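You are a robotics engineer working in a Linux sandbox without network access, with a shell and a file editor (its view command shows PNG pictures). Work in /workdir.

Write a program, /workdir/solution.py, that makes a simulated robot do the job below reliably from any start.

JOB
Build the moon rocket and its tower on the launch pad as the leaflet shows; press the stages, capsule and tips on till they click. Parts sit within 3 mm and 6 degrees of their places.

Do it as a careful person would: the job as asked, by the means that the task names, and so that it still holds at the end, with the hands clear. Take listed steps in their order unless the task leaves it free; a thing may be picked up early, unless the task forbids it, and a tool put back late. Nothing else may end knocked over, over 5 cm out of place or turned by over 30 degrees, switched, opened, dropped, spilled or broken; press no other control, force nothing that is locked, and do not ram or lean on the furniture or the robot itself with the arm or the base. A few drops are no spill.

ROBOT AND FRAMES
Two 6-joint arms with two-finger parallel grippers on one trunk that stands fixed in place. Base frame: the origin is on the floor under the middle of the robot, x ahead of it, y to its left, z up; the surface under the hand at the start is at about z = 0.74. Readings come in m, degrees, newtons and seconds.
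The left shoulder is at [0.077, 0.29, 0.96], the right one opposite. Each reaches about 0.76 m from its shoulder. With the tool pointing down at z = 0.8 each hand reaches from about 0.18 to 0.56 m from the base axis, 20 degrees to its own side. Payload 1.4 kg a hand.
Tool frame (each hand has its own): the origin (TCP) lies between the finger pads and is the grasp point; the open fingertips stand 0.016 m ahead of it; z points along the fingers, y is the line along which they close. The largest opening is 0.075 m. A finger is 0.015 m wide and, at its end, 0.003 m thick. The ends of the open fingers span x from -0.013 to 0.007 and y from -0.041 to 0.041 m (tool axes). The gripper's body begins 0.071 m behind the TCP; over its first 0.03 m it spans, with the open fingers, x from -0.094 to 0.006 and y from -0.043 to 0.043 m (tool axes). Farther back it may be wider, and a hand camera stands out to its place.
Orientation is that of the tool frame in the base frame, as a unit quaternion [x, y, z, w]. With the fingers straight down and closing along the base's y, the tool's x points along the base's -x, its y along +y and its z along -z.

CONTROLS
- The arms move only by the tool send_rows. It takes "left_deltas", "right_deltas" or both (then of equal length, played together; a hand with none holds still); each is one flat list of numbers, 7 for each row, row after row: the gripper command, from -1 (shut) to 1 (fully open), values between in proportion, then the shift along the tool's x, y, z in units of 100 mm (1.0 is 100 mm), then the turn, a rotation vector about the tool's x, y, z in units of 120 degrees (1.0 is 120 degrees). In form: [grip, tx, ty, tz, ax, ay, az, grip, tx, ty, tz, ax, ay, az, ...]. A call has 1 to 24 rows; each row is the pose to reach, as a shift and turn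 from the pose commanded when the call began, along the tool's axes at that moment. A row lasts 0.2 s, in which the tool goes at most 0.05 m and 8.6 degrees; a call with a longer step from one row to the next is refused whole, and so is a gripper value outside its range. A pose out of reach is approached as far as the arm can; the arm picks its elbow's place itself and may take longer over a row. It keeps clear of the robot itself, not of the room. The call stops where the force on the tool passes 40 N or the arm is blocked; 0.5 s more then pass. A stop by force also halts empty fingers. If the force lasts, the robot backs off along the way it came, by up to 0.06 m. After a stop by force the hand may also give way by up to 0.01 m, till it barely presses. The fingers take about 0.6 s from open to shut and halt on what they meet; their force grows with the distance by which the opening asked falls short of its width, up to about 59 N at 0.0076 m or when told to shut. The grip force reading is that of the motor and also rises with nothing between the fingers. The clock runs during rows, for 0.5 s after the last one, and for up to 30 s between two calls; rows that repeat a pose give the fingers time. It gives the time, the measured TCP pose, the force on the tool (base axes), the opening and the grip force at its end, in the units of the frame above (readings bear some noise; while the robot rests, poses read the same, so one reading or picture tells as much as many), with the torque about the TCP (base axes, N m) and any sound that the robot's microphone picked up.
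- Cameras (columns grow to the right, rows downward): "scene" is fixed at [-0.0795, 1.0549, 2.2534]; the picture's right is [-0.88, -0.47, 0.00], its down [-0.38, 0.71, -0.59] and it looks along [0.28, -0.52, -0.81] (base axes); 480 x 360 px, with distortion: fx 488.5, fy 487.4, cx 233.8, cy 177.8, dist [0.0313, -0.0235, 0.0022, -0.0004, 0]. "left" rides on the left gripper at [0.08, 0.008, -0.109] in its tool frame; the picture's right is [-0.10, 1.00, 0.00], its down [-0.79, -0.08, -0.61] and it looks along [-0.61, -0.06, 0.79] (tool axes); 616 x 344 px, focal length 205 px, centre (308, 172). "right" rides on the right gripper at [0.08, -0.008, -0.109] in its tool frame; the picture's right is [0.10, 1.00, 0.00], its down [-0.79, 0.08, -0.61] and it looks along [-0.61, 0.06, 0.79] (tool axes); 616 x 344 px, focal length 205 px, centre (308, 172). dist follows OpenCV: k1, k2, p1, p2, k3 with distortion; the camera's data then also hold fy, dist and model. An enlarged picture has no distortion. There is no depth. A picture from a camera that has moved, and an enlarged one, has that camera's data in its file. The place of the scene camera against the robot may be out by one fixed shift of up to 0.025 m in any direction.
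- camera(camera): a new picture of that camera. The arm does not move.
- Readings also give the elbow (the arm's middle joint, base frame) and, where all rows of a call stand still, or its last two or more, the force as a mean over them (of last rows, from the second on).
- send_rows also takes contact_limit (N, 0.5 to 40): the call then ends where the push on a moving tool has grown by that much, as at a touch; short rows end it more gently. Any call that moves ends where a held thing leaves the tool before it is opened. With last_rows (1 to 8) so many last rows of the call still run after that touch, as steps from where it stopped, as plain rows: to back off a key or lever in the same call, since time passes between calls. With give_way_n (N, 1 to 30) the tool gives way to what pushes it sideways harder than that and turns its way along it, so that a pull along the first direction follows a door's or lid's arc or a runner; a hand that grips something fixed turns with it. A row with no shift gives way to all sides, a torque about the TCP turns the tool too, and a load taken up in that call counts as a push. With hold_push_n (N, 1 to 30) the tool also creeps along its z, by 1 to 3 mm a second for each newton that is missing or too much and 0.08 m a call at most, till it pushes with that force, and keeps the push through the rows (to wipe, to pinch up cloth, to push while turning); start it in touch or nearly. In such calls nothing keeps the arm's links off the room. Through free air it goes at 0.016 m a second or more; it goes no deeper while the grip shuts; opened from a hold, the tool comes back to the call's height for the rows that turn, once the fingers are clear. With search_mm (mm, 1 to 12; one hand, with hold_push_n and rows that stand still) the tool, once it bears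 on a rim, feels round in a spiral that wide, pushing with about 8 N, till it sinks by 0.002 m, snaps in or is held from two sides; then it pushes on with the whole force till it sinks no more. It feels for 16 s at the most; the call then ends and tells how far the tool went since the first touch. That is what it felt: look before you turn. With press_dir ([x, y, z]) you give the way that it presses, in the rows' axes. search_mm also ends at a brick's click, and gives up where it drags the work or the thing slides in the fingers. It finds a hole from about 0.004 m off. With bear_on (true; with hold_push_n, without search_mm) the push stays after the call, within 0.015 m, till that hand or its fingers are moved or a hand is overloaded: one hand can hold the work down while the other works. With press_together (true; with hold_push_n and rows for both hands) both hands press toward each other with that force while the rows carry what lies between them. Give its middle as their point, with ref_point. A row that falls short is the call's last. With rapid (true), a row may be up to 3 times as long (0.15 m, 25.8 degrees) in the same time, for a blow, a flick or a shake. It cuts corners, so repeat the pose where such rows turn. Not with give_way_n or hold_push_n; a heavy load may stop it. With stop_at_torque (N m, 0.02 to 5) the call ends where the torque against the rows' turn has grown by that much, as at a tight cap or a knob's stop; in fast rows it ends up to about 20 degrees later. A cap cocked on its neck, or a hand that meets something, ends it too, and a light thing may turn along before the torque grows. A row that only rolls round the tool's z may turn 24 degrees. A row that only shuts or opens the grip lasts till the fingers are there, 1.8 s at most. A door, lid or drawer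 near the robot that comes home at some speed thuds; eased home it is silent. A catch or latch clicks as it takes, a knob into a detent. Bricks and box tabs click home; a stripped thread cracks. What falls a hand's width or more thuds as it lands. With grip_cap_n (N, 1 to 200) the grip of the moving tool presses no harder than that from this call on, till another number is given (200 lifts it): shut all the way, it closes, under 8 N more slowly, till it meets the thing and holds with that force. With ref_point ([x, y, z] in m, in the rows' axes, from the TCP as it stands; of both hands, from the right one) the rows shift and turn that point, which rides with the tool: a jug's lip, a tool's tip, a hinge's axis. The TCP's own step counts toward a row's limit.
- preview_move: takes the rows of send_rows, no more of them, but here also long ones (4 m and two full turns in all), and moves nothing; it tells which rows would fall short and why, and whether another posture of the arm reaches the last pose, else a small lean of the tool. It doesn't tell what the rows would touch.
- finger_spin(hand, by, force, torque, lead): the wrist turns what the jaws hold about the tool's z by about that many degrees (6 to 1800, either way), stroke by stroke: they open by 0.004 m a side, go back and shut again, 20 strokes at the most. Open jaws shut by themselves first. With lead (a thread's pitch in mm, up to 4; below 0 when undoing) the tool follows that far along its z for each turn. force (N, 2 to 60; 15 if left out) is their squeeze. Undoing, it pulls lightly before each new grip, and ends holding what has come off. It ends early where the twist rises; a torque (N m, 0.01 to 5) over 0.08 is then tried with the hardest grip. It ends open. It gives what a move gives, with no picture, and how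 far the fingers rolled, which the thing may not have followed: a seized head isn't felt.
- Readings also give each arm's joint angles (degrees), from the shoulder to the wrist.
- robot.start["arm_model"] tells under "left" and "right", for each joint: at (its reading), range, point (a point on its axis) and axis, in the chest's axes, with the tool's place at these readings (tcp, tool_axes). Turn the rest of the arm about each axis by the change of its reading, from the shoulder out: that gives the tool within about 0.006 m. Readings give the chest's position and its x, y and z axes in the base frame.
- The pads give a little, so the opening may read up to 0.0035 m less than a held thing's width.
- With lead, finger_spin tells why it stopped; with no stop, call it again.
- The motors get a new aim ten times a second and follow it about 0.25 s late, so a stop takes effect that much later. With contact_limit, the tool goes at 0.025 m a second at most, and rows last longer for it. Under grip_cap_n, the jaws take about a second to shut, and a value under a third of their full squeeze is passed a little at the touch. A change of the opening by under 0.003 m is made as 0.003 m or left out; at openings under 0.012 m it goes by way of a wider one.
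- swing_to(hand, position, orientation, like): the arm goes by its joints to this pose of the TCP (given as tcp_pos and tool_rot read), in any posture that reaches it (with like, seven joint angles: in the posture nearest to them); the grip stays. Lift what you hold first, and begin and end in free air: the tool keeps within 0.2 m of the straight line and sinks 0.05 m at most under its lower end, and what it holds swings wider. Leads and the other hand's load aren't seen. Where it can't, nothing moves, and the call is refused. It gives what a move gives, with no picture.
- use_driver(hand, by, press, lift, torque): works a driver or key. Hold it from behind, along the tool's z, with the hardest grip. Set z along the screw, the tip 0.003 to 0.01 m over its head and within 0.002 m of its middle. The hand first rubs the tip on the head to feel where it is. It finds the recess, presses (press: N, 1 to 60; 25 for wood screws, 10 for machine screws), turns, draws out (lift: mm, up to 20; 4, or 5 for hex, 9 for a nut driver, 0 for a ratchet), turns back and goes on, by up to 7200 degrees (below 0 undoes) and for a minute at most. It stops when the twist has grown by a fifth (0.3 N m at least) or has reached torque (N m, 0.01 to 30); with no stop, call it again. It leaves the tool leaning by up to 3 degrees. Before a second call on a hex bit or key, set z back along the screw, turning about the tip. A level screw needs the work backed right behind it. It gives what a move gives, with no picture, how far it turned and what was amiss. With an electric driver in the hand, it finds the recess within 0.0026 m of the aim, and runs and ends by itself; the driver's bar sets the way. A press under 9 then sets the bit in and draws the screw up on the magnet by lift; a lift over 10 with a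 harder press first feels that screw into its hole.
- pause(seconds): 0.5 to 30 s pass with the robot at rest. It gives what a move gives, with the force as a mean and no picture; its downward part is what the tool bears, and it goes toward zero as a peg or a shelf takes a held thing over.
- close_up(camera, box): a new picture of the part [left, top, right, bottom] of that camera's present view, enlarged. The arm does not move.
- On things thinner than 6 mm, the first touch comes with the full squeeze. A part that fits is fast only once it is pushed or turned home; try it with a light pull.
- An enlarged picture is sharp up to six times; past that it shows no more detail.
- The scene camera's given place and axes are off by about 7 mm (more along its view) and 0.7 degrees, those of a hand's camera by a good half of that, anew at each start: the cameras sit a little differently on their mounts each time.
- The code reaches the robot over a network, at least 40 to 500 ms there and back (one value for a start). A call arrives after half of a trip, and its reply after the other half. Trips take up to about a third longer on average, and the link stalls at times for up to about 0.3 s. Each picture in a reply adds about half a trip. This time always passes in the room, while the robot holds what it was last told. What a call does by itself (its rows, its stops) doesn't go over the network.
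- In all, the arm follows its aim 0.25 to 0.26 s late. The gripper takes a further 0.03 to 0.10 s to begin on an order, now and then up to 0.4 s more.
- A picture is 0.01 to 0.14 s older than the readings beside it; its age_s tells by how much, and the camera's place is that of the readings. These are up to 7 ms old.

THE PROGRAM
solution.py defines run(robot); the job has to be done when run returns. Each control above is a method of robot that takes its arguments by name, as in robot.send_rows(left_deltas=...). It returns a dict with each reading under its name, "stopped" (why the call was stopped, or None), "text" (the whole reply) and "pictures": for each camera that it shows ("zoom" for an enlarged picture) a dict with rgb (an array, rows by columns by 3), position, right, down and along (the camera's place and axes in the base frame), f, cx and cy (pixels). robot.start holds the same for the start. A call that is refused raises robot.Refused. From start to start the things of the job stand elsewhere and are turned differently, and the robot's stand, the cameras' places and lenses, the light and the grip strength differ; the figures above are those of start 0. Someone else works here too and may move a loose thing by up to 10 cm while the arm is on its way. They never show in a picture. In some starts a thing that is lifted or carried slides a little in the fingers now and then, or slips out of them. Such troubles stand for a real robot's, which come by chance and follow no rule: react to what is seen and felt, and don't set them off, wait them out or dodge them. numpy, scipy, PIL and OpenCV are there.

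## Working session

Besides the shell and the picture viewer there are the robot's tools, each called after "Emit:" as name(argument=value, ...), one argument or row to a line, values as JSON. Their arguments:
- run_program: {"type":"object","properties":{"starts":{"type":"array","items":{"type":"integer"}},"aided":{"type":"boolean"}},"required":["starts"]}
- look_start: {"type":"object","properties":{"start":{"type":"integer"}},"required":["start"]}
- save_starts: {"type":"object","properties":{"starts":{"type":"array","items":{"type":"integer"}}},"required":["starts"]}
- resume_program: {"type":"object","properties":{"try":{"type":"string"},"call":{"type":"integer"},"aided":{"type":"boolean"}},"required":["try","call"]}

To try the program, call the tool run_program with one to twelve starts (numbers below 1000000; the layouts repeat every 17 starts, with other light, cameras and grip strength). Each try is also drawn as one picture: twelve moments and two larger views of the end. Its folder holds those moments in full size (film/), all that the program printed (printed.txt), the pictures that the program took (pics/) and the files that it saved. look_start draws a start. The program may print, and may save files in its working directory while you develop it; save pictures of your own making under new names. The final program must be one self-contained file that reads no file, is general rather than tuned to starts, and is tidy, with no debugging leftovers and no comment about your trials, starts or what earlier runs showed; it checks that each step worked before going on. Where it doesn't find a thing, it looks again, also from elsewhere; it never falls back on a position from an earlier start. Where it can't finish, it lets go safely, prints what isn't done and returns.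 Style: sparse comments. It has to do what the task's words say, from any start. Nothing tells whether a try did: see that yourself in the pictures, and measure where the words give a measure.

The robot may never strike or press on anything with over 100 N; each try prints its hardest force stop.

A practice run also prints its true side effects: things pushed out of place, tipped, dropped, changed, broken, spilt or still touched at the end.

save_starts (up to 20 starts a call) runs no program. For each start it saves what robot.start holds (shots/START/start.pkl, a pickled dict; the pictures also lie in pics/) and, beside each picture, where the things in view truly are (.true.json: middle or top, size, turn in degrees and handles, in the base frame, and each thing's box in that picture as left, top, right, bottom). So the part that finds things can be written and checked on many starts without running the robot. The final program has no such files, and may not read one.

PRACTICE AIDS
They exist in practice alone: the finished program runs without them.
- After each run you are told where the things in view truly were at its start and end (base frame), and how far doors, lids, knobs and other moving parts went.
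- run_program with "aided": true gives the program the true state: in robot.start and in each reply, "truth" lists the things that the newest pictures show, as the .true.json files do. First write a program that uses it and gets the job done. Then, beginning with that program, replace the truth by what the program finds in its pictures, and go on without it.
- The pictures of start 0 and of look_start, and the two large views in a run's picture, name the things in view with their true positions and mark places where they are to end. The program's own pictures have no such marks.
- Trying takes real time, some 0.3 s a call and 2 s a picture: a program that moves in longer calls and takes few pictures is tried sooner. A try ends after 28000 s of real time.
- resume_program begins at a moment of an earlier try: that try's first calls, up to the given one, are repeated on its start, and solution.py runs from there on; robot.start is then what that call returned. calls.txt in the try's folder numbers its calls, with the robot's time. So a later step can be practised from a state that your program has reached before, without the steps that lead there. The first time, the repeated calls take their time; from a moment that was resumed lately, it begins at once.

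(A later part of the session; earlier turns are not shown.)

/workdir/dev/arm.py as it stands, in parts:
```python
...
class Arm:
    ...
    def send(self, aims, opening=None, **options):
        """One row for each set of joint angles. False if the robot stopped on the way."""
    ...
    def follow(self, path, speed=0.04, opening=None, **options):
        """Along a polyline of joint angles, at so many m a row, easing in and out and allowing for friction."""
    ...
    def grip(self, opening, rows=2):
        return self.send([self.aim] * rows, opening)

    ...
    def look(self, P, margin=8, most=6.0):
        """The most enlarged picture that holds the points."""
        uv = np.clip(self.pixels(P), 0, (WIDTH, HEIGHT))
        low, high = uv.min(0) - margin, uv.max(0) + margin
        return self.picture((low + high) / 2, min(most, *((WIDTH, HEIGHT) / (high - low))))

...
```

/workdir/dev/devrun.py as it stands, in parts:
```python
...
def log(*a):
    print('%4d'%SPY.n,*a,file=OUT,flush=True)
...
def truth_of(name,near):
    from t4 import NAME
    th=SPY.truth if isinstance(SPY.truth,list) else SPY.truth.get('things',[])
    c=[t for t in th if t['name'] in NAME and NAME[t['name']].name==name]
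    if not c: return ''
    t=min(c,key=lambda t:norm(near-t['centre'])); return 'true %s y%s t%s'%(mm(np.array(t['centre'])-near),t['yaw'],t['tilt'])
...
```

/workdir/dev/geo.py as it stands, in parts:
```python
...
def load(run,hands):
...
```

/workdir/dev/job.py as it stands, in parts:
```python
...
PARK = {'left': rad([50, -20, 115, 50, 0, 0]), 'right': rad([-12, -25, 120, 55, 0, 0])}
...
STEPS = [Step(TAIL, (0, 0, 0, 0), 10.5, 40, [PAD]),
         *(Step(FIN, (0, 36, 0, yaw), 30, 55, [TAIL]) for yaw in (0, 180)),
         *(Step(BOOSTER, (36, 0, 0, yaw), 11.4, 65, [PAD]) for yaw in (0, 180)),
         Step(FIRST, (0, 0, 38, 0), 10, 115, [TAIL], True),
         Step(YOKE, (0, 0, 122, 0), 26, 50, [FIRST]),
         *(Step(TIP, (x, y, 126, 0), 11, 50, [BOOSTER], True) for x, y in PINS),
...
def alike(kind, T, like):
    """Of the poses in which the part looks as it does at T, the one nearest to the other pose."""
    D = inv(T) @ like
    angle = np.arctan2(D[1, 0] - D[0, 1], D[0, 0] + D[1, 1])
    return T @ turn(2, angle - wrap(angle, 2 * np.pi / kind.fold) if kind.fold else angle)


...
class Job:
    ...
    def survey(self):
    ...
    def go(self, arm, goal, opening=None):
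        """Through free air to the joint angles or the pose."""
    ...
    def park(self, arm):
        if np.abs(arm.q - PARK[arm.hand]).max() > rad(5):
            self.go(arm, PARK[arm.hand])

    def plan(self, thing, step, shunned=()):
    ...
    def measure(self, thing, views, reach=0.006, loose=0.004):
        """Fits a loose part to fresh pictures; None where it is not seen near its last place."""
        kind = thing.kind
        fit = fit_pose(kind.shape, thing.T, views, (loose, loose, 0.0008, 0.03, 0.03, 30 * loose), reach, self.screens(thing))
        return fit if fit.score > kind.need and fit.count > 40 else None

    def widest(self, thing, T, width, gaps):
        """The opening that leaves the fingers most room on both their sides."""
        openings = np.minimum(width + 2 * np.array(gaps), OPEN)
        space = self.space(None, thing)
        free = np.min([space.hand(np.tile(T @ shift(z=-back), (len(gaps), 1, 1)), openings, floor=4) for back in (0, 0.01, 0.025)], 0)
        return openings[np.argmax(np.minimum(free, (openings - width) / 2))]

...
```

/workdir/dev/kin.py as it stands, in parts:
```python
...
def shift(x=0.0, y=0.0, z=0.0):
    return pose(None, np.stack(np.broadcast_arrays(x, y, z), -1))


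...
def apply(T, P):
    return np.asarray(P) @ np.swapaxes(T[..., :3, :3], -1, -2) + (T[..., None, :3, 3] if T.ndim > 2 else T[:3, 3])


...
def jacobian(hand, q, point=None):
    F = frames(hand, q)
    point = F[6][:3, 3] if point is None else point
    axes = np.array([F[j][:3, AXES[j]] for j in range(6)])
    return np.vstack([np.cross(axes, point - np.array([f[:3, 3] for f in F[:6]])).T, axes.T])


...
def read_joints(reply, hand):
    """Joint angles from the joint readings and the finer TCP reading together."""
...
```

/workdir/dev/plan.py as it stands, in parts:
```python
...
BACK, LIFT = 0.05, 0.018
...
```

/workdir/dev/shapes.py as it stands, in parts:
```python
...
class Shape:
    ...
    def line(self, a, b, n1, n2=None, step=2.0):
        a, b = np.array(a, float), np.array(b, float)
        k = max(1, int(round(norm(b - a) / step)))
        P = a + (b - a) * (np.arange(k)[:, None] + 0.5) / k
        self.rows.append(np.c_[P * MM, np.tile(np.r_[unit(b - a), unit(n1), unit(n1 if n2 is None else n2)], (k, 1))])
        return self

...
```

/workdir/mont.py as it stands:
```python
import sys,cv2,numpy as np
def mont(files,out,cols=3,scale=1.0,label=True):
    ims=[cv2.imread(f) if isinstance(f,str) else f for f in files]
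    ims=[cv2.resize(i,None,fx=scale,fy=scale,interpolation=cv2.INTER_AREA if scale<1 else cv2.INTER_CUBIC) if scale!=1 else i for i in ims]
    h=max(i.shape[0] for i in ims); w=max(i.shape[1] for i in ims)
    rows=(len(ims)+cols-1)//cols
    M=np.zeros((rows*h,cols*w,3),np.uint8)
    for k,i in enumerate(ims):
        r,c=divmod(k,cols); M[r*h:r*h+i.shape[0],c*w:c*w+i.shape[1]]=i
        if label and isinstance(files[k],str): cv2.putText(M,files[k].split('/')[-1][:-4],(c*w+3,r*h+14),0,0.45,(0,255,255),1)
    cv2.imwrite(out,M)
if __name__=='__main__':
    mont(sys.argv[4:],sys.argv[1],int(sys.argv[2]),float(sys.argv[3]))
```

```bash
cd /workdir/dev; python3 - <<'E'
from tools import *
L=pickle.load(open('../runs/010_start4/log.pkl','rb'))
L=[x for x in L if x['tag'] in 'sp'][:50]
K=np.array([80.0, 80, 80, 10.5, 10.5, 10.5])
q0=read_joints(L[0]['r'],'left'); T0=fk('left',q0)
for x in L[:36]:
    r=x['r']; q=read_joints(r,'left'); a=ik('left',x['cmd']['left'])
    tau=-jacobian('left',q).T@np.r_[r['left_contact_force'],r['left_ft_torque']]
    g=gap(T0,fk('left',q))
    print(x['tag'],np.array(r['left_joint angles'])[[0,1,3,4,5,6]],g[:3]*1000,deg(a-q)[1:4],deg(tau/K)[1:4])
E
```

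```text
s [14.9 24.5 75.6 35.5 90.   0.4] [0. 0. 0.] [ 0.47 -0.59 -0.49] [-0.17 -0.14 -0.48]
s [14.9 24.6 75.6 35.  89.9  0.1] [ 1.47 -0.71  0.89] [ 0.66 -0.49  0.11] [ 0.   -0.11 -0.89]
s [14.8 24.8 75.6 35.1 89.7  0.1] [ 1.8  -0.1  -1.31] [ 0.59 -0.33  0.2 ] [ 0.04 -0.12 -0.98]
s [14.8 25.3 75.4 35.5 89.8  0. ] [ 1.6   0.1  -5.11] [ 0.3  -0.   -0.05] [0.06 0.05 0.12]
s [14.7 25.3 75.4 35.4 89.6 -0.1] [ 1.9   0.21 -5.2 ] [0.48 0.1  0.18] [-0.03 -0.24 -1.55]
s [14.7 25.4 75.4 35.3 89.7 -0.3] [ 2.05  0.31 -6.1 ] [0.6  0.18 0.37] [ 0.01 -0.07 -0.55]
s [14.7 25.5 75.5 35.4 89.4 -0.5] [ 1.54  0.4  -7.6 ] [0.71 0.21 0.43] [ 0.37  0.15 -0.29]
s [14.6 25.6 76.  35.6 89.3 -0.7] [ -0.66   1.2  -12.4 ] [ 0.8  -0.17  0.37] [-0.26 -0.65 -3.73]
s [14.6 25.9 76.  35.9 89.3 -0.7] [ -1.27   1.79 -15.21] [ 0.73 -0.02  0.23] [ 0.23  0.   -0.85]
s [14.6 26.2 76.  35.9 89.3 -0.7] [ -1.15   1.79 -17.81] [0.64 0.09 0.36] [-0.05 -0.34 -2.28]
s [14.5 26.2 76.  35.9 89.  -1. ] [ -0.98   2.38 -18.49] [0.77 0.19 0.5 ] [0.16 0.26 1.28]
s [14.4 26.8 76.1 36.7 89.1 -1. ] [ -3.5    3.71 -25.7 ] [ 0.38  0.24 -0.14] [ 0.32  0.02 -1.12]
s [14.4 26.8 76.1 36.6 89.1 -1. ] [ -3.36   3.7  -25.6 ] [0.6  0.33 0.08] [0.21 0.29 1.24]
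s [14.3 27.  76.1 36.9 88.9 -1.3] [ -4.36   4.5  -28.2 ] [ 0.59  0.43 -0.11] [ 0.05  0.02 -0.11]
p [14.3 27.  76.1 36.9 88.9 -1.3] [ -4.36   4.6  -28.39] [ 0.58  0.42 -0.11] [ 0.21  0.1  -0.08]
p [14.2 27.1 76.2 36.9 88.9 -1.3] [ -4.27   4.92 -29.1 ] [ 0.52  0.38 -0.07] [ 0.39  0.08 -0.92]
s [14.2 27.1 76.2 37.1 88.8 -1.2] [ -4.81   5.02 -29.5 ] [ 0.3   0.28 -0.38] [0.18 0.38 1.96]
s [14.2 27.1 76.1 37.1 88.9 -1.2] [ -4.77   5.11 -29.49] [ 0.08  0.21 -0.56] [-0.09 -0.27 -1.69]
s [14.3 27.1 76.1 36.9 88.9 -1.2] [ -4.44   4.5  -29.3 ] [-0.11  0.05 -0.54] [-0.01 -0.13 -0.83]
s [14.3 27.1 76.  37.  88.9 -1.2] [ -4.27   4.11 -28.97] [-0.35  0.05 -0.73] [-0.33 -0.61 -3.18]
s [14.3 27.1 75.8 36.2 88.9 -1.2] [ -0.67   3.11 -25.4 ] [-0.51  0.16 -0.08] [0.03 0.42 2.86]
s [14.4 27.1 75.8 36.3 89.  -1.1] [ -0.99   2.81 -25.5 ] [-0.71  0.06 -0.3 ] [-0.22 -0.38 -1.97]
s [14.5 27.1 75.7 36.  89.1 -1. ] [  0.23   1.9  -23.62] [-0.85  0.05 -0.16] [0.06 0.2  1.29]
s [14.5 27.1 75.6 36.  89.1 -0.9] [  0.43   1.8  -23.41] [-1.08  0.   -0.31] [-0.48 -0.55 -2.13]
s [14.5 26.7 75.5 35.3 89.2 -0.8] [  3.03   0.92 -17.9 ] [-0.9  -0.02  0.26] [0.3  0.6  3.14]
s [14.5 26.7 75.5 35.5 89.2 -0.8] [  2.58   1.12 -18.3 ] [-1.13 -0.11 -0.05] [-0.34 -0.25 -0.52]
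s [14.6 26.7 75.3 35.6 89.3 -0.6] [  2.99   1.19 -16.71] [-1.29 -0.01 -0.28] [-0.22 -0.3  -1.35]
s [14.6 26.2 75.3 35.  89.5 -0.5] [  4.33   0.89 -11.8 ] [-1.02 -0.2   0.11] [-0.09 -0.17 -0.92]
s [14.8 26.2 75.  35.4 89.6 -0.4] [  3.99  -0.6  -10.01] [-1.2   0.05 -0.36] [-0.62 -0.68 -2.65]
s [14.8 26.1 74.9 35.3 89.7 -0.3] [ 4.07 -0.52 -8.51] [-1.26 -0.04 -0.48] [-0.12 -0.09 -0.29]
s [15.  25.7 74.9 35.1 90.1  0. ] [ 4.6  -1.69 -4.69] [-1.13 -0.12 -0.35] [-0.11  0.18  1.62]
s [14.9 25.3 74.9 34.7 90.   0. ] [ 5.54 -1.88  0.68] [-0.84 -0.22 -0.11] [-0.13 -0.1  -0.19]
p [15.  25.2 74.9 34.7 90.1  0. ] [ 5.41 -2.18  0.9 ] [-0.8  -0.24 -0.1 ] [-0.07  0.3   2.37]
p [15.  25.2 74.9 34.7 90.1  0. ] [ 5.33 -2.38  1.19] [-0.77 -0.23 -0.1 ] [-0.15  0.04  0.83]
s [15.  25.2 74.9 34.7 90.   0. ] [ 5.32 -2.2   1.18] [-0.57 -0.11  0.02] [-0.05  0.07  0.75]
s [14.9 25.2 74.9 35.  90.   0. ] [ 4.25 -0.81 -0.4 ] [-0.4  -0.06 -0.18] [-0.06 -0.01  0.1 ]
```

```bash
cd /workdir/dev; cp ../solution.py sol_dev.py; cat > ../solution.py <<'E'
import sys,os,pickle
sys.path.insert(0,'/workdir/dev')
import devrun
from devrun import log
from job import *
def friction(robot):
    a=Arm(robot,'left'); b=Arm(robot,'right'); b.follow([PARK['right']]); rng=np.random.default_rng(0); out=[]
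    for q0 in (rad([-17,40,66,60,-2,-15]),rad([-25,20,95,20,15,30])):
        a.follow([q0+rad([0,-8,0,0,0,0])]); q0=q0+rad([0,-8,0,0,0,0])
        down=np.linalg.solve(jacobian('left',q0),[0,0,-1,0,0,0]); sg=np.where(down>0,1,-1); sg[[0,4,5]]=1
        stroke=rad([0.8,1.5,1.2,1.5,1.2,1.2])*sg; band=rad([0.3,1.0,0.35,0.5,0.45,0.42])*sg
        S={'s1':[2*stroke]*2+[0*band]*2,'s3':[2*stroke]*2+[k*stroke for k in(1.33,.67,0,0)],'ease':[2*stroke]*2+[k*stroke for k in(1.2,.6,.2,0,0)],
           'fast':[4*stroke]*2+[k*stroke for k in(2,0,0)],
           'd8':[band*k*(-1)**i for i,k in enumerate(np.linspace(2.5,0.3,8))]+[0*band],'d14':[band*k*(-1)**i for i,k in enumerate(np.linspace(2.2,0.2,14))]+[0*band],
           'dd':[band*k*(-1)**i for i,k in enumerate(np.linspace(1.6,0.5,7)) for _ in (0,1)]+[0*band]}
        for name,rows in S.items():
            for i in range(9):
                g=q0+rng.normal(size=6)*rad(0.15); a.send(g-np.array(rows)); out.append((name,q0,g,a.q))
    pickle.dump(out,open('log.pkl','wb'))
def crush(robot):
    job=Job(robot); job.survey()
    for kind in (BOOSTER,FIRST,YOKE,TAIL,TIP,SECOND,CAPSULE,SPIKE,TOWER):
        step=[s for s in STEPS if s.kind is kind][0]
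        thing=[t for t in job.things if t.kind is kind][0]; move=job.plan(thing,step)
        if not move: continue
        arm=move.arm
        for o in job.arms:
            if o is not arm: job.park(o)
        grasp=move.start@move.H
        job.go(arm,grasp@shift(z=-BACK),job.widest(thing,grasp,move.width,(.002,.004,.006)))
        fit=job.measure(thing,[arm.look(apply(thing.T,kind.skin),14)])
        if not fit: continue
        grasp=alike(kind,fit.T,move.start)@move.H; arm.line(grasp,0.008); op=arm.opening
        for cap in (8,12,16,20,25,30,35,40,45,50,200):
            arm.send([arm.aim]*3,0,grip_cap_n=cap); log('CAP',kind.name,cap,'w %.1f'%(arm.width*1000),robot.last[arm.hand+'_gripper_force'],devrun.truth_of(kind.name,thing.T[:3,3]))
            if arm.width<move.width-0.005: break
        arm.grip(op); arm.line(grasp@shift(z=-BACK))
def main(robot,job,cfg):
    s=int(os.getcwd().split('start')[-1])
    (friction if s in(1,4) else crush)(robot)
def run(robot): devrun.run(robot,main)
E
echo '{}' > cfg.json
```

```text
(no output)
```

Emit:
run_program(
  starts=[1,4,11,10],
)

```text
start 1: the program ran to its end; ended at 54 s after 30 calls; force stops 0; side effects: none; picture: runs/016_start1/film.png
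truly, at the start (base frame, m): launch pad middle [0.422, 0.15, 0.764], turned -90.0 degrees; tail unit middle [0.308, 0.283, 0.772], turned -93.0 degrees; tail fin middle [0.322, 0.41, 0.775], turned -90.0 degrees; short booster pair middle [0.399, 0.34, 0.816], turned 21.0 degrees; tail fin middle [0.322, 0.485, 0.775], turned -90.0 degrees; short booster pair middle [0.494, 0.415, 0.816], turned -11.0 degrees; booster yoke middle [0.275, 0.059, 0.755], turned 142.0 degrees; launch tower middle [0.512, -0.025, 0.833], turned -90.0 degrees; first stage middle [0.404, 0.459, 0.77], turned -170.0 degrees; red booster tip middle [0.535, 0.029, 0.759], turned -7.0 degrees; red booster tip middle [0.462, -0.108, 0.759], turned 142.0 degrees; red booster tip middle [0.528, 0.127, 0.759], turned -120.0 degrees; red booster tip middle [0.275, -0.105, 0.759], turned 153.0 degrees; second stage middle [0.511, -0.233, 0.768], turned -35.0 degrees; crew capsule middle [0.262, 0.166, 0.765], turned -108.0 degrees; nose spike middle [0.324, -0.085, 0.755], turned -27.0 degrees
truly, at the end (base frame, m): launch pad middle [0.422, 0.15, 0.764], turned -90.0 degrees; tail unit middle [0.308, 0.283, 0.772], turned -93.0 degrees; tail fin middle [0.322, 0.41, 0.775], turned -90.0 degrees; short booster pair middle [0.399, 0.34, 0.816], turned 21.0 degrees; tail fin middle [0.322, 0.485, 0.775], turned -90.0 degrees; short booster pair middle [0.494, 0.415, 0.816], turned -11.0 degrees; booster yoke middle [0.275, 0.059, 0.755], turned 142.0 degrees; launch tower middle [0.512, -0.025, 0.833], turned -90.0 degrees; first stage middle [0.404, 0.459, 0.77], turned -170.0 degrees; red booster tip middle [0.535, 0.029, 0.759], turned -7.0 degrees; red booster tip middle [0.462, -0.108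, 0.759], turned 142.0 degrees; red booster tip middle [0.528, 0.127, 0.759], turned -120.0 degrees; red booster tip middle [0.275, -0.105, 0.759], turned 153.0 degrees; second stage middle [0.511, -0.233, 0.768], turned -35.0 degrees; crew capsule middle [0.262, 0.166, 0.765], turned -108.0 degrees; nose spike middle [0.324, -0.085, 0.755], turned -27.0 degrees
.tolist()}, **options)
  File "/workdir/dev/devrun.py", line 13, in call
    s.n+=1; r=f(**k); s.last=r; s.t=r.get('time',s.t)
              ~^^^^^
           ~~~~~~~~~~~~^^
Refused: row 1 steps farther than a row can; nothing moved

start 4: the program ran to its end; ended at 57 s after 30 calls; force stops 0; side effects: none; picture: runs/016_start4/film.png
truly, at the start (base frame, m): launch pad middle [0.412, 0.013, 0.764], turned -12.0 degrees; tail unit middle [0.594, 0.13, 0.772], turned 108.0 degrees; tail fin middle [0.376, 0.251, 0.775], turned -90.0 degrees; short booster pair middle [0.321, 0.2, 0.816], turned 174.0 degrees; tail fin middle [0.376, 0.326, 0.775], turned -90.0 degrees; short booster pair middle [0.596, 0.272, 0.816], turned 177.0 degrees; booster yoke middle [0.315, -0.165, 0.755], turned 128.0 degrees; launch tower middle [0.569, -0.183, 0.833], turned -90.0 degrees; first stage middle [0.472, 0.342, 0.77], turned 157.0 degrees; red booster tip middle [0.455, -0.224, 0.759], turned -50.0 degrees; red booster tip middle [0.421, -0.406, 0.759], turned -43.0 degrees; red booster tip middle [0.621, -0.295, 0.759], turned 38.0 degrees; red booster tip middle [0.356, -0.399, 0.759], turned 172.0 degrees; second stage middle [0.586, 0.01, 0.768], turned -66.0 degrees; crew capsule middle [0.293, -0.407, 0.761], turned 125.0 degrees; nose spike middle [0.322, -0.355, 0.755], turned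 169.0 degrees
truly, at the end (base frame, m): launch pad middle [0.412, 0.013, 0.764], turned -12.0 degrees; tail unit middle [0.594, 0.13, 0.772], turned 108.0 degrees; tail fin middle [0.376, 0.251, 0.775], turned -90.0 degrees; short booster pair middle [0.321, 0.2, 0.816], turned 174.0 degrees; tail fin middle [0.376, 0.326, 0.775], turned -90.0 degrees; short booster pair middle [0.596, 0.272, 0.816], turned 177.0 degrees; booster yoke middle [0.315, -0.165, 0.755], turned 128.0 degrees; launch tower middle [0.569, -0.183, 0.833], turned -90.0 degrees; first stage middle [0.472, 0.342, 0.77], turned 157.0 degrees; red booster tip middle [0.455, -0.224, 0.759], turned -50.0 degrees; red booster tip middle [0.421, -0.406, 0.759], turned -43.0 degrees; red booster tip middle [0.621, -0.295, 0.759], turned 38.0 degrees; red booster tip middle [0.356, -0.399, 0.759], turned 172.0 degrees; second stage middle [0.586, 0.01, 0.768], turned -66.0 degrees; crew capsule middle [0.293, -0.407, 0.761], turned 125.0 degrees; nose spike middle [0.322, -0.355, 0.755], turned 169.0 degrees
.tolist()}, **options)
  File "/workdir/dev/devrun.py", line 13, in call
    s.n+=1; r=f(**k); s.last=r; s.t=r.get('time',s.t)
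              ~^^^^^
           ~~~~~~~~~~~~^^
Refused: row 1 steps farther than a row can; nothing moved

start 11: the program ran to its end; ended at 337 s after 206 calls; force stops 0; side effects: rk booster0 broken; rk core broken; rk tip0 broken; rk upper broken; rk capsule broken; rk tower broken; picture: runs/016_start11/film.png
truly, at the start (base frame, m): launch pad middle [0.488, 0.153, 0.764], turned -91.0 degrees; tail unit middle [0.336, 0.255, 0.772], turned -133.0 degrees; tail fin middle [0.372, 0.36, 0.775], turned -90.0 degrees; short booster pair middle [0.557, 0.307, 0.816], turned 23.0 degrees; tail fin middle [0.372, 0.435, 0.775], turned -90.0 degrees; short booster pair middle [0.416, 0.512, 0.808], turned 89.0 degrees; booster yoke middle [0.318, 0.04, 0.755], turned -149.0 degrees; launch tower middle [0.562, -0.075, 0.833], turned -90.0 degrees; first stage middle [0.505, 0.484, 0.77], turned -77.0 degrees; red booster tip middle [0.331, -0.087, 0.759], turned -137.0 degrees; red booster tip middle [0.356, -0.147, 0.759], turned 80.0 degrees; red booster tip middle [0.455, -0.282, 0.759], turned -12.0 degrees; red booster tip middle [0.573, -0.142, 0.759], turned 110.0 degrees; second stage middle [0.522, -0.212, 0.768], turned 139.0 degrees; crew capsule middle [0.439, -0.134, 0.765], turned 169.0 degrees; nose spike middle [0.512, -0.094, 0.755], turned 16.0 degrees
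truly, at the end (base frame, m): launch pad middle [0.488, 0.153, 0.764], turned -91.0 degrees; tail unit middle [0.336, 0.255, 0.772], turned -133.0 degrees; tail fin middle [0.372, 0.36, 0.775], turned -90.0 degrees; short booster pair middle [-8.557, 17.297, -59.932], turned 23.0 degrees; tail fin middle [0.372, 0.435, 0.775], turned -90.0 degrees; short booster pair middle [0.416, 0.512, 0.808], turned 89.0 degrees; booster yoke middle [0.318, 0.039, 0.755], turned -149.0 degrees; launch tower middle [0.562, -0.075, 0.833], turned -86.0 degrees; first stage middle [-8.601, 19.287, -60.0], turned -77.0 degrees; red booster tip middle [-8.562, 20.28, -60.003], turned -170.0 degrees; red booster tip middle [0.356, -0.147, 0.759], turned 80.0 degrees; red booster tip middle [0.455, -0.282, 0.759], turned -12.0 degrees; red booster tip middle [0.573, -0.142, 0.759], turned 110.0 degrees; second stage middle [0.522, -0.213, 0.768], turned 145.0 degrees; crew capsule middle [0.441, -0.135, 0.765], turned 169.0 degrees; nose spike middle [0.505, -0.097, 0.755], turned -164.0 degrees

start 10: the program ran to its end; ended at 305 s after 209 calls; force stops 0; side effects: rk booster0 broken; rk core broken; rk tip1 broken; rk upper broken; rk capsule broken; rk tower broken; picture: runs/016_start10/film.png
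truly, at the start (base frame, m): launch pad middle [0.402, 0.106, 0.764], turned -13.0 degrees; tail unit middle [0.282, 0.392, 0.769], turned 9.0 degrees; tail fin middle [0.366, 0.358, 0.775], turned -90.0 degrees; short booster pair middle [0.56, 0.287, 0.816], turned 79.0 degrees; tail fin middle [0.365, 0.433, 0.775], turned -90.0 degrees; short booster pair middle [0.589, 0.403, 0.816], turned -89.0 degrees; booster yoke middle [0.425, -0.088, 0.755], turned -101.0 degrees; launch tower middle [0.559, -0.075, 0.833], turned -90.0 degrees; first stage middle [0.478, 0.481, 0.77], turned 93.0 degrees; red booster tip middle [0.305, -0.066, 0.759], turned 173.0 degrees; red booster tip middle [0.357, -0.279, 0.759], turned 141.0 degrees; red booster tip middle [0.55, -0.286, 0.759], turned -103.0 degrees; red booster tip middle [0.5, -0.118, 0.759], turned -64.0 degrees; second stage middle [0.592, 0.168, 0.768], turned -116.0 degrees; crew capsule middle [0.585, -0.197, 0.765], turned -5.0 degrees; nose spike middle [0.56, 0.017, 0.755], turned 134.0 degrees
truly, at the end (base frame, m): launch pad middle [0.402, 0.106, 0.764], turned -13.0 degrees; tail unit middle [0.282, 0.392, 0.769], turned 9.0 degrees; tail fin middle [0.366, 0.358, 0.775], turned -90.0 degrees; short booster pair middle [-8.55, 17.299, -59.932], turned 78.0 degrees; tail fin middle [0.365, 0.433, 0.775], turned -90.0 degrees; short booster pair middle [0.589, 0.403, 0.816], turned -89.0 degrees; booster yoke middle [0.426, -0.089, 0.755], turned -101.0 degrees; launch tower middle [0.56, -0.076, 0.833], turned -88.0 degrees; first stage middle [-8.505, 19.302, -60.0], turned 93.0 degrees; red booster tip middle [0.305, -0.066, 0.759], turned 173.0 degrees; red booster tip middle [-8.56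, 21.314, -60.003], turned 160.0 degrees; red booster tip middle [0.55, -0.286, 0.759], turned -103.0 degrees; red booster tip middle [0.5, -0.118, 0.759], turned -64.0 degrees; second stage middle [0.589, 0.168, 0.768], turned -163.0 degrees; crew capsule middle [0.586, -0.198, 0.765], turned -5.0 degrees; nose spike middle [0.558, 0.019, 0.756], turned 135.0 degrees
```

```bash
cd /workdir; ls; ls runs | tail -8; grep -h CAP runs/016_start10/trace.txt | cut -c1-200; echo; grep -h CAP runs/016_start11/trace.txt | cut -c1-200
```

```text
__pycache__
dev
mont.py
pics
runs
shots
solution.py
start0
014_start16
014_start9
015_start11
015_start4
016_start1
016_start10
016_start11
016_start4
  67 CAP booster pair 8 w 24.2 10.2 
  68 CAP booster pair 12 w 24.2 10.3 
  69 CAP booster pair 16 w 24.2 14.7 
  70 CAP booster pair 20 w 24.2 20.3 
  71 CAP booster pair 25 w 24.2 24.9 
  72 CAP booster pair 30 w 24.2 31.1 
  73 CAP booster pair 35 w 24.2 30.8 
  74 CAP booster pair 40 w 24.2 30.9 
  75 CAP booster pair 45 w 24.2 40.7 
  76 CAP booster pair 50 w 21.8 50.7 
  77 CAP booster pair 200 w 21.8 51.5 
  83 CAP first stage 8 w 43.3 10.3 
  84 CAP first stage 12 w 43.3 10.9 
  85 CAP first stage 16 w 43.1 14.9 
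  86 CAP first stage 20 w 42.9 19.8 
  87 CAP first stage 25 w 42.9 25.2 
  88 CAP first stage 30 w 42.9 30.7 
  89 CAP first stage 35 w 42.9 30.6 
  90 CAP first stage 40 w 42.9 30.9 
  91 CAP first stage 45 w 42.9 40.4 
  92 CAP first stage 50 w 0.0 39.2 
  98 CAP yoke 8 w 43.3 10.3 
  99 CAP yoke 12 w 43.3 10.5 
 100 CAP yoke 16 w 43.1 14.6 
 101 CAP yoke 20 w 43.1 19.6 
 102 CAP yoke 25 w 42.9 24.8 
 103 CAP yoke 30 w 42.9 30.2 
 104 CAP yoke 35 w 42.9 30.5 
 105 CAP yoke 40 w 42.9 30.4 
 106 CAP yoke 45 w 42.9 41.0 
 107 CAP yoke 50 w 42.9 50.5 
 108 CAP yoke 200 w 42.9 50.9 
 114 CAP tail unit 8 w 43.3 10.0 
 115 CAP tail unit 12 w 43.3 11.2 
 116 CAP tail unit 16 w 43.3 14.2 
 117 CAP tail unit 20 w 43.1 19.5 
 118 CAP tail unit 25 w 43.1 25.2 
 119 CAP tail unit 30 w 42.9 30.0 
 120 CAP tail unit 35 w 42.9 30.0 
 121 CAP tail unit 40 w 42.9 30.3 
 122 CAP tail unit 45 w 42.9 40.8 
 123 CAP tail unit 50 w 42.9 50.6 
 124 CAP tail unit 200 w 42.9 50.7 
 131 CAP booster tip 8 w 24.2 10.8 
 132 CAP booster tip 12 w 24.2 10.8 
 133 CAP booster tip 16 w 24.2 14.8 
 134 CAP booster tip 20 w 24.0 19.2 
 135 CAP booster tip 25 w 24.0 24.9 
 136 CAP booster tip 30 w 24.0 30.6 
 137 CAP booster tip 35 w 24.0 30.2 
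 138 CAP booster tip 40 w 24.0 31.0 
 139 CAP booster tip 45 w 24.0 40.5 
 140 CAP booster tip 50 w 19.8 50.8 
 147 CAP second stage 8 w 43.3 10.4 
 148 CAP second stage 12 w 43.3 10.9 
 149 CAP second stage 16 w 43.1 14.6 
 150 CAP second stage 20 w 43.1 19.9 
 151 CAP second stage 25 w 42.9 25.0 
 152 CAP second stage 30 w 42.9 30.4 
 153 CAP second stage 35 w 42.9 30.3 
 154 CAP second stage 40 w 42.9 30.2 
 155 CAP second stage 45 w 42.9 40.4 
 156 CAP second stage 50 w 42.9 50.7 
 157 CAP second stage 200 w 42.9 51.0 
 165 CAP capsule 8 w 34.3 7.1 
 166 CAP capsule 12 w 34.3 7.7 
 167 CAP capsule 16 w 34.1 14.2 
 168 CAP capsule 20 w 34.1 19.6 
 169 CAP capsule 25 w 33.9 24.9 
 170 CAP capsule 30 w 33.9 30.4 
 171 CAP capsule 35 w 33.9 30.0 
 172 CAP capsule 40 w 33.9 30.7 
 173 CAP capsule 45 w 33.7 40.1 
 174 CAP capsule 50 w 33.7 50.2 
 175 CAP capsule 200 w 33.7 50.9 
 181 CAP spike 8 w 14.3 10.5 
 182 CAP spike 12 w 14.3 10.8 
 183 CAP spike 16 w 14.3 14.4 
 184 CAP spike 20 w 14.1 19.8 
 185 CAP spike 25 w 14.1 24.7 
 186 CAP spike 30 w 13.9 30.2 
 187 CAP spike 35 w 13.9 30.2 
 188 CAP spike 40 w 13.9 30.1 
 189 CAP spike 45 w 13.6 51.0 
 190 CAP spike 50 w 13.6 50.7 
 191 CAP spike 200 w 13.6 50.5 
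 197 CAP launch tower 8 w 22.0 5.8 
 198 CAP launch tower 12 w 21.8 14.6 
 199 CAP launch tower 16 w 21.8 14.0 
 200 CAP launch tower 20 w 21.6 20.2 
 201 CAP launch tower 25 w 21.3 25.1 
 202 CAP launch tower 30 w 21.3 30.2 
 203 CAP launch tower 35 w 21.3 30.0 
 204 CAP launch tower 40 w 21.3 30.1 
 205 CAP launch tower 45 w 21.1 40.3 
 206 CAP launch tower 50 w 21.1 50.6 
 207 CAP launch tower 200 w 21.1 50.7 

  67 CAP booster pair 8 w 24.4 10.6 
  68 CAP booster pair 12 w 24.4 11.1 
  69 CAP booster pair 16 w 24.2 15.4 
  70 CAP booster pair 20 w 24.2 21.0 
  71 CAP booster pair 25 w 24.2 20.8 
  72 CAP booster pair 30 w 24.2 32.1 
  73 CAP booster pair 35 w 24.2 32.0 
  74 CAP booster pair 40 w 24.2 31.6 
  75 CAP booster pair 45 w 19.3 42.2 
  81 CAP first stage 8 w 43.2 10.7 
  82 CAP first stage 12 w 43.2 10.9 
  83 CAP first stage 16 w 43.0 15.5 
  84 CAP first stage 20 w 43.0 20.3 
  85 CAP first stage 25 w 43.0 25.7 
  86 CAP first stage 30 w 43.0 25.9 
  87 CAP first stage 35 w 42.8 31.7 
  88 CAP first stage 40 w 42.8 31.3 
  89 CAP first stage 45 w 25.5 0.0 
  95 CAP yoke 8 w 43.2 10.9 
  96 CAP yoke 12 w 43.2 10.7 
  97 CAP yoke 16 w 43.2 15.0 
  98 CAP yoke 20 w 43.0 15.6 
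  99 CAP yoke 25 w 43.0 26.2 
 100 CAP yoke 30 w 43.0 26.0 
 101 CAP yoke 35 w 43.0 31.4 
 102 CAP yoke 40 w 43.0 31.6 
 103 CAP yoke 45 w 42.8 42.1 
 104 CAP yoke 50 w 42.8 52.8 
 105 CAP yoke 200 w 42.8 52.2 
 111 CAP tail unit 8 w 43.5 11.1 
 112 CAP tail unit 12 w 43.5 10.7 
 113 CAP tail unit 16 w 43.5 14.8 
 114 CAP tail unit 20 w 43.2 20.7 
 115 CAP tail unit 25 w 43.0 26.0 
 116 CAP tail unit 30 w 43.0 26.0 
 117 CAP tail unit 35 w 43.0 31.1 
 118 CAP tail unit 40 w 43.0 31.1 
 119 CAP tail unit 45 w 43.0 42.0 
 120 CAP tail unit 50 w 43.0 53.2 
 121 CAP tail unit 200 w 43.0 53.1 
 128 CAP booster tip 8 w 24.6 10.7 
 129 CAP booster tip 12 w 24.6 10.7 
 130 CAP booster tip 16 w 24.4 16.0 
 131 CAP booster tip 20 w 24.2 20.8 
 132 CAP booster tip 25 w 24.2 25.9 
 133 CAP booster tip 30 w 24.2 26.0 
 134 CAP booster tip 35 w 24.2 31.8 
 135 CAP booster tip 40 w 24.2 31.7 
 136 CAP booster tip 45 w 17.7 43.4 
 144 CAP second stage 8 w 34.3 11.6 
 145 CAP second stage 12 w 34.3 11.4 
 146 CAP second stage 16 w 34.0 15.7 
 147 CAP second stage 20 w 34.0 15.9 
 148 CAP second stage 25 w 34.0 21.2 
 149 CAP second stage 30 w 34.0 31.6 
 150 CAP second stage 35 w 34.0 31.4 
 151 CAP second stage 40 w 34.0 32.4 
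 152 CAP second stage 45 w 34.0 42.3 
 153 CAP second stage 50 w 34.0 53.4 
 154 CAP second stage 200 w 34.0 53.1 
 160 CAP capsule 8 w 34.5 11.3 
 161 CAP capsule 12 w 34.5 11.3 
 162 CAP capsule 16 w 34.3 14.6 
 163 CAP capsule 20 w 34.0 20.3 
 164 CAP capsule 25 w 34.0 25.7 
 165 CAP capsule 30 w 34.0 25.9 
 166 CAP capsule 35 w 34.0 31.6 
 167 CAP capsule 40 w 34.0 31.5 
 168 CAP capsule 45 w 33.8 41.8 
 169 CAP capsule 50 w 33.8 52.9 
 170 CAP capsule 200 w 33.8 52.3 
 177 CAP spike 8 w 14.5 7.9 
 178 CAP spike 12 w 14.5 7.9 
 179 CAP spike 16 w 14.5 14.5 
 180 CAP spike 20 w 14.5 16.3 
 181 CAP spike 25 w 14.3 26.1 
 182 CAP spike 30 w 14.3 25.7 
 183 CAP spike 35 w 14.0 31.3 
 184 CAP spike 40 w 14.0 31.5 
 185 CAP spike 45 w 13.8 53.1 
 186 CAP spike 50 w 13.8 53.6 
 187 CAP spike 200 w 13.8 53.0 
 194 CAP launch tower 8 w 21.6 11.0 
 195 CAP launch tower 12 w 21.6 10.8 
 196 CAP launch tower 16 w 21.6 15.3 
 197 CAP launch tower 20 w 21.4 20.9 
 198 CAP launch tower 25 w 21.4 26.2 
 199 CAP launch tower 30 w 21.4 26.1 
 200 CAP launch tower 35 w 21.4 31.8 
 201 CAP launch tower 40 w 21.4 31.1 
 202 CAP launch tower 45 w 21.2 41.4 
 203 CAP launch tower 50 w 21.2 52.2 
 204 CAP launch tower 200 w 21.2 52.3 
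```

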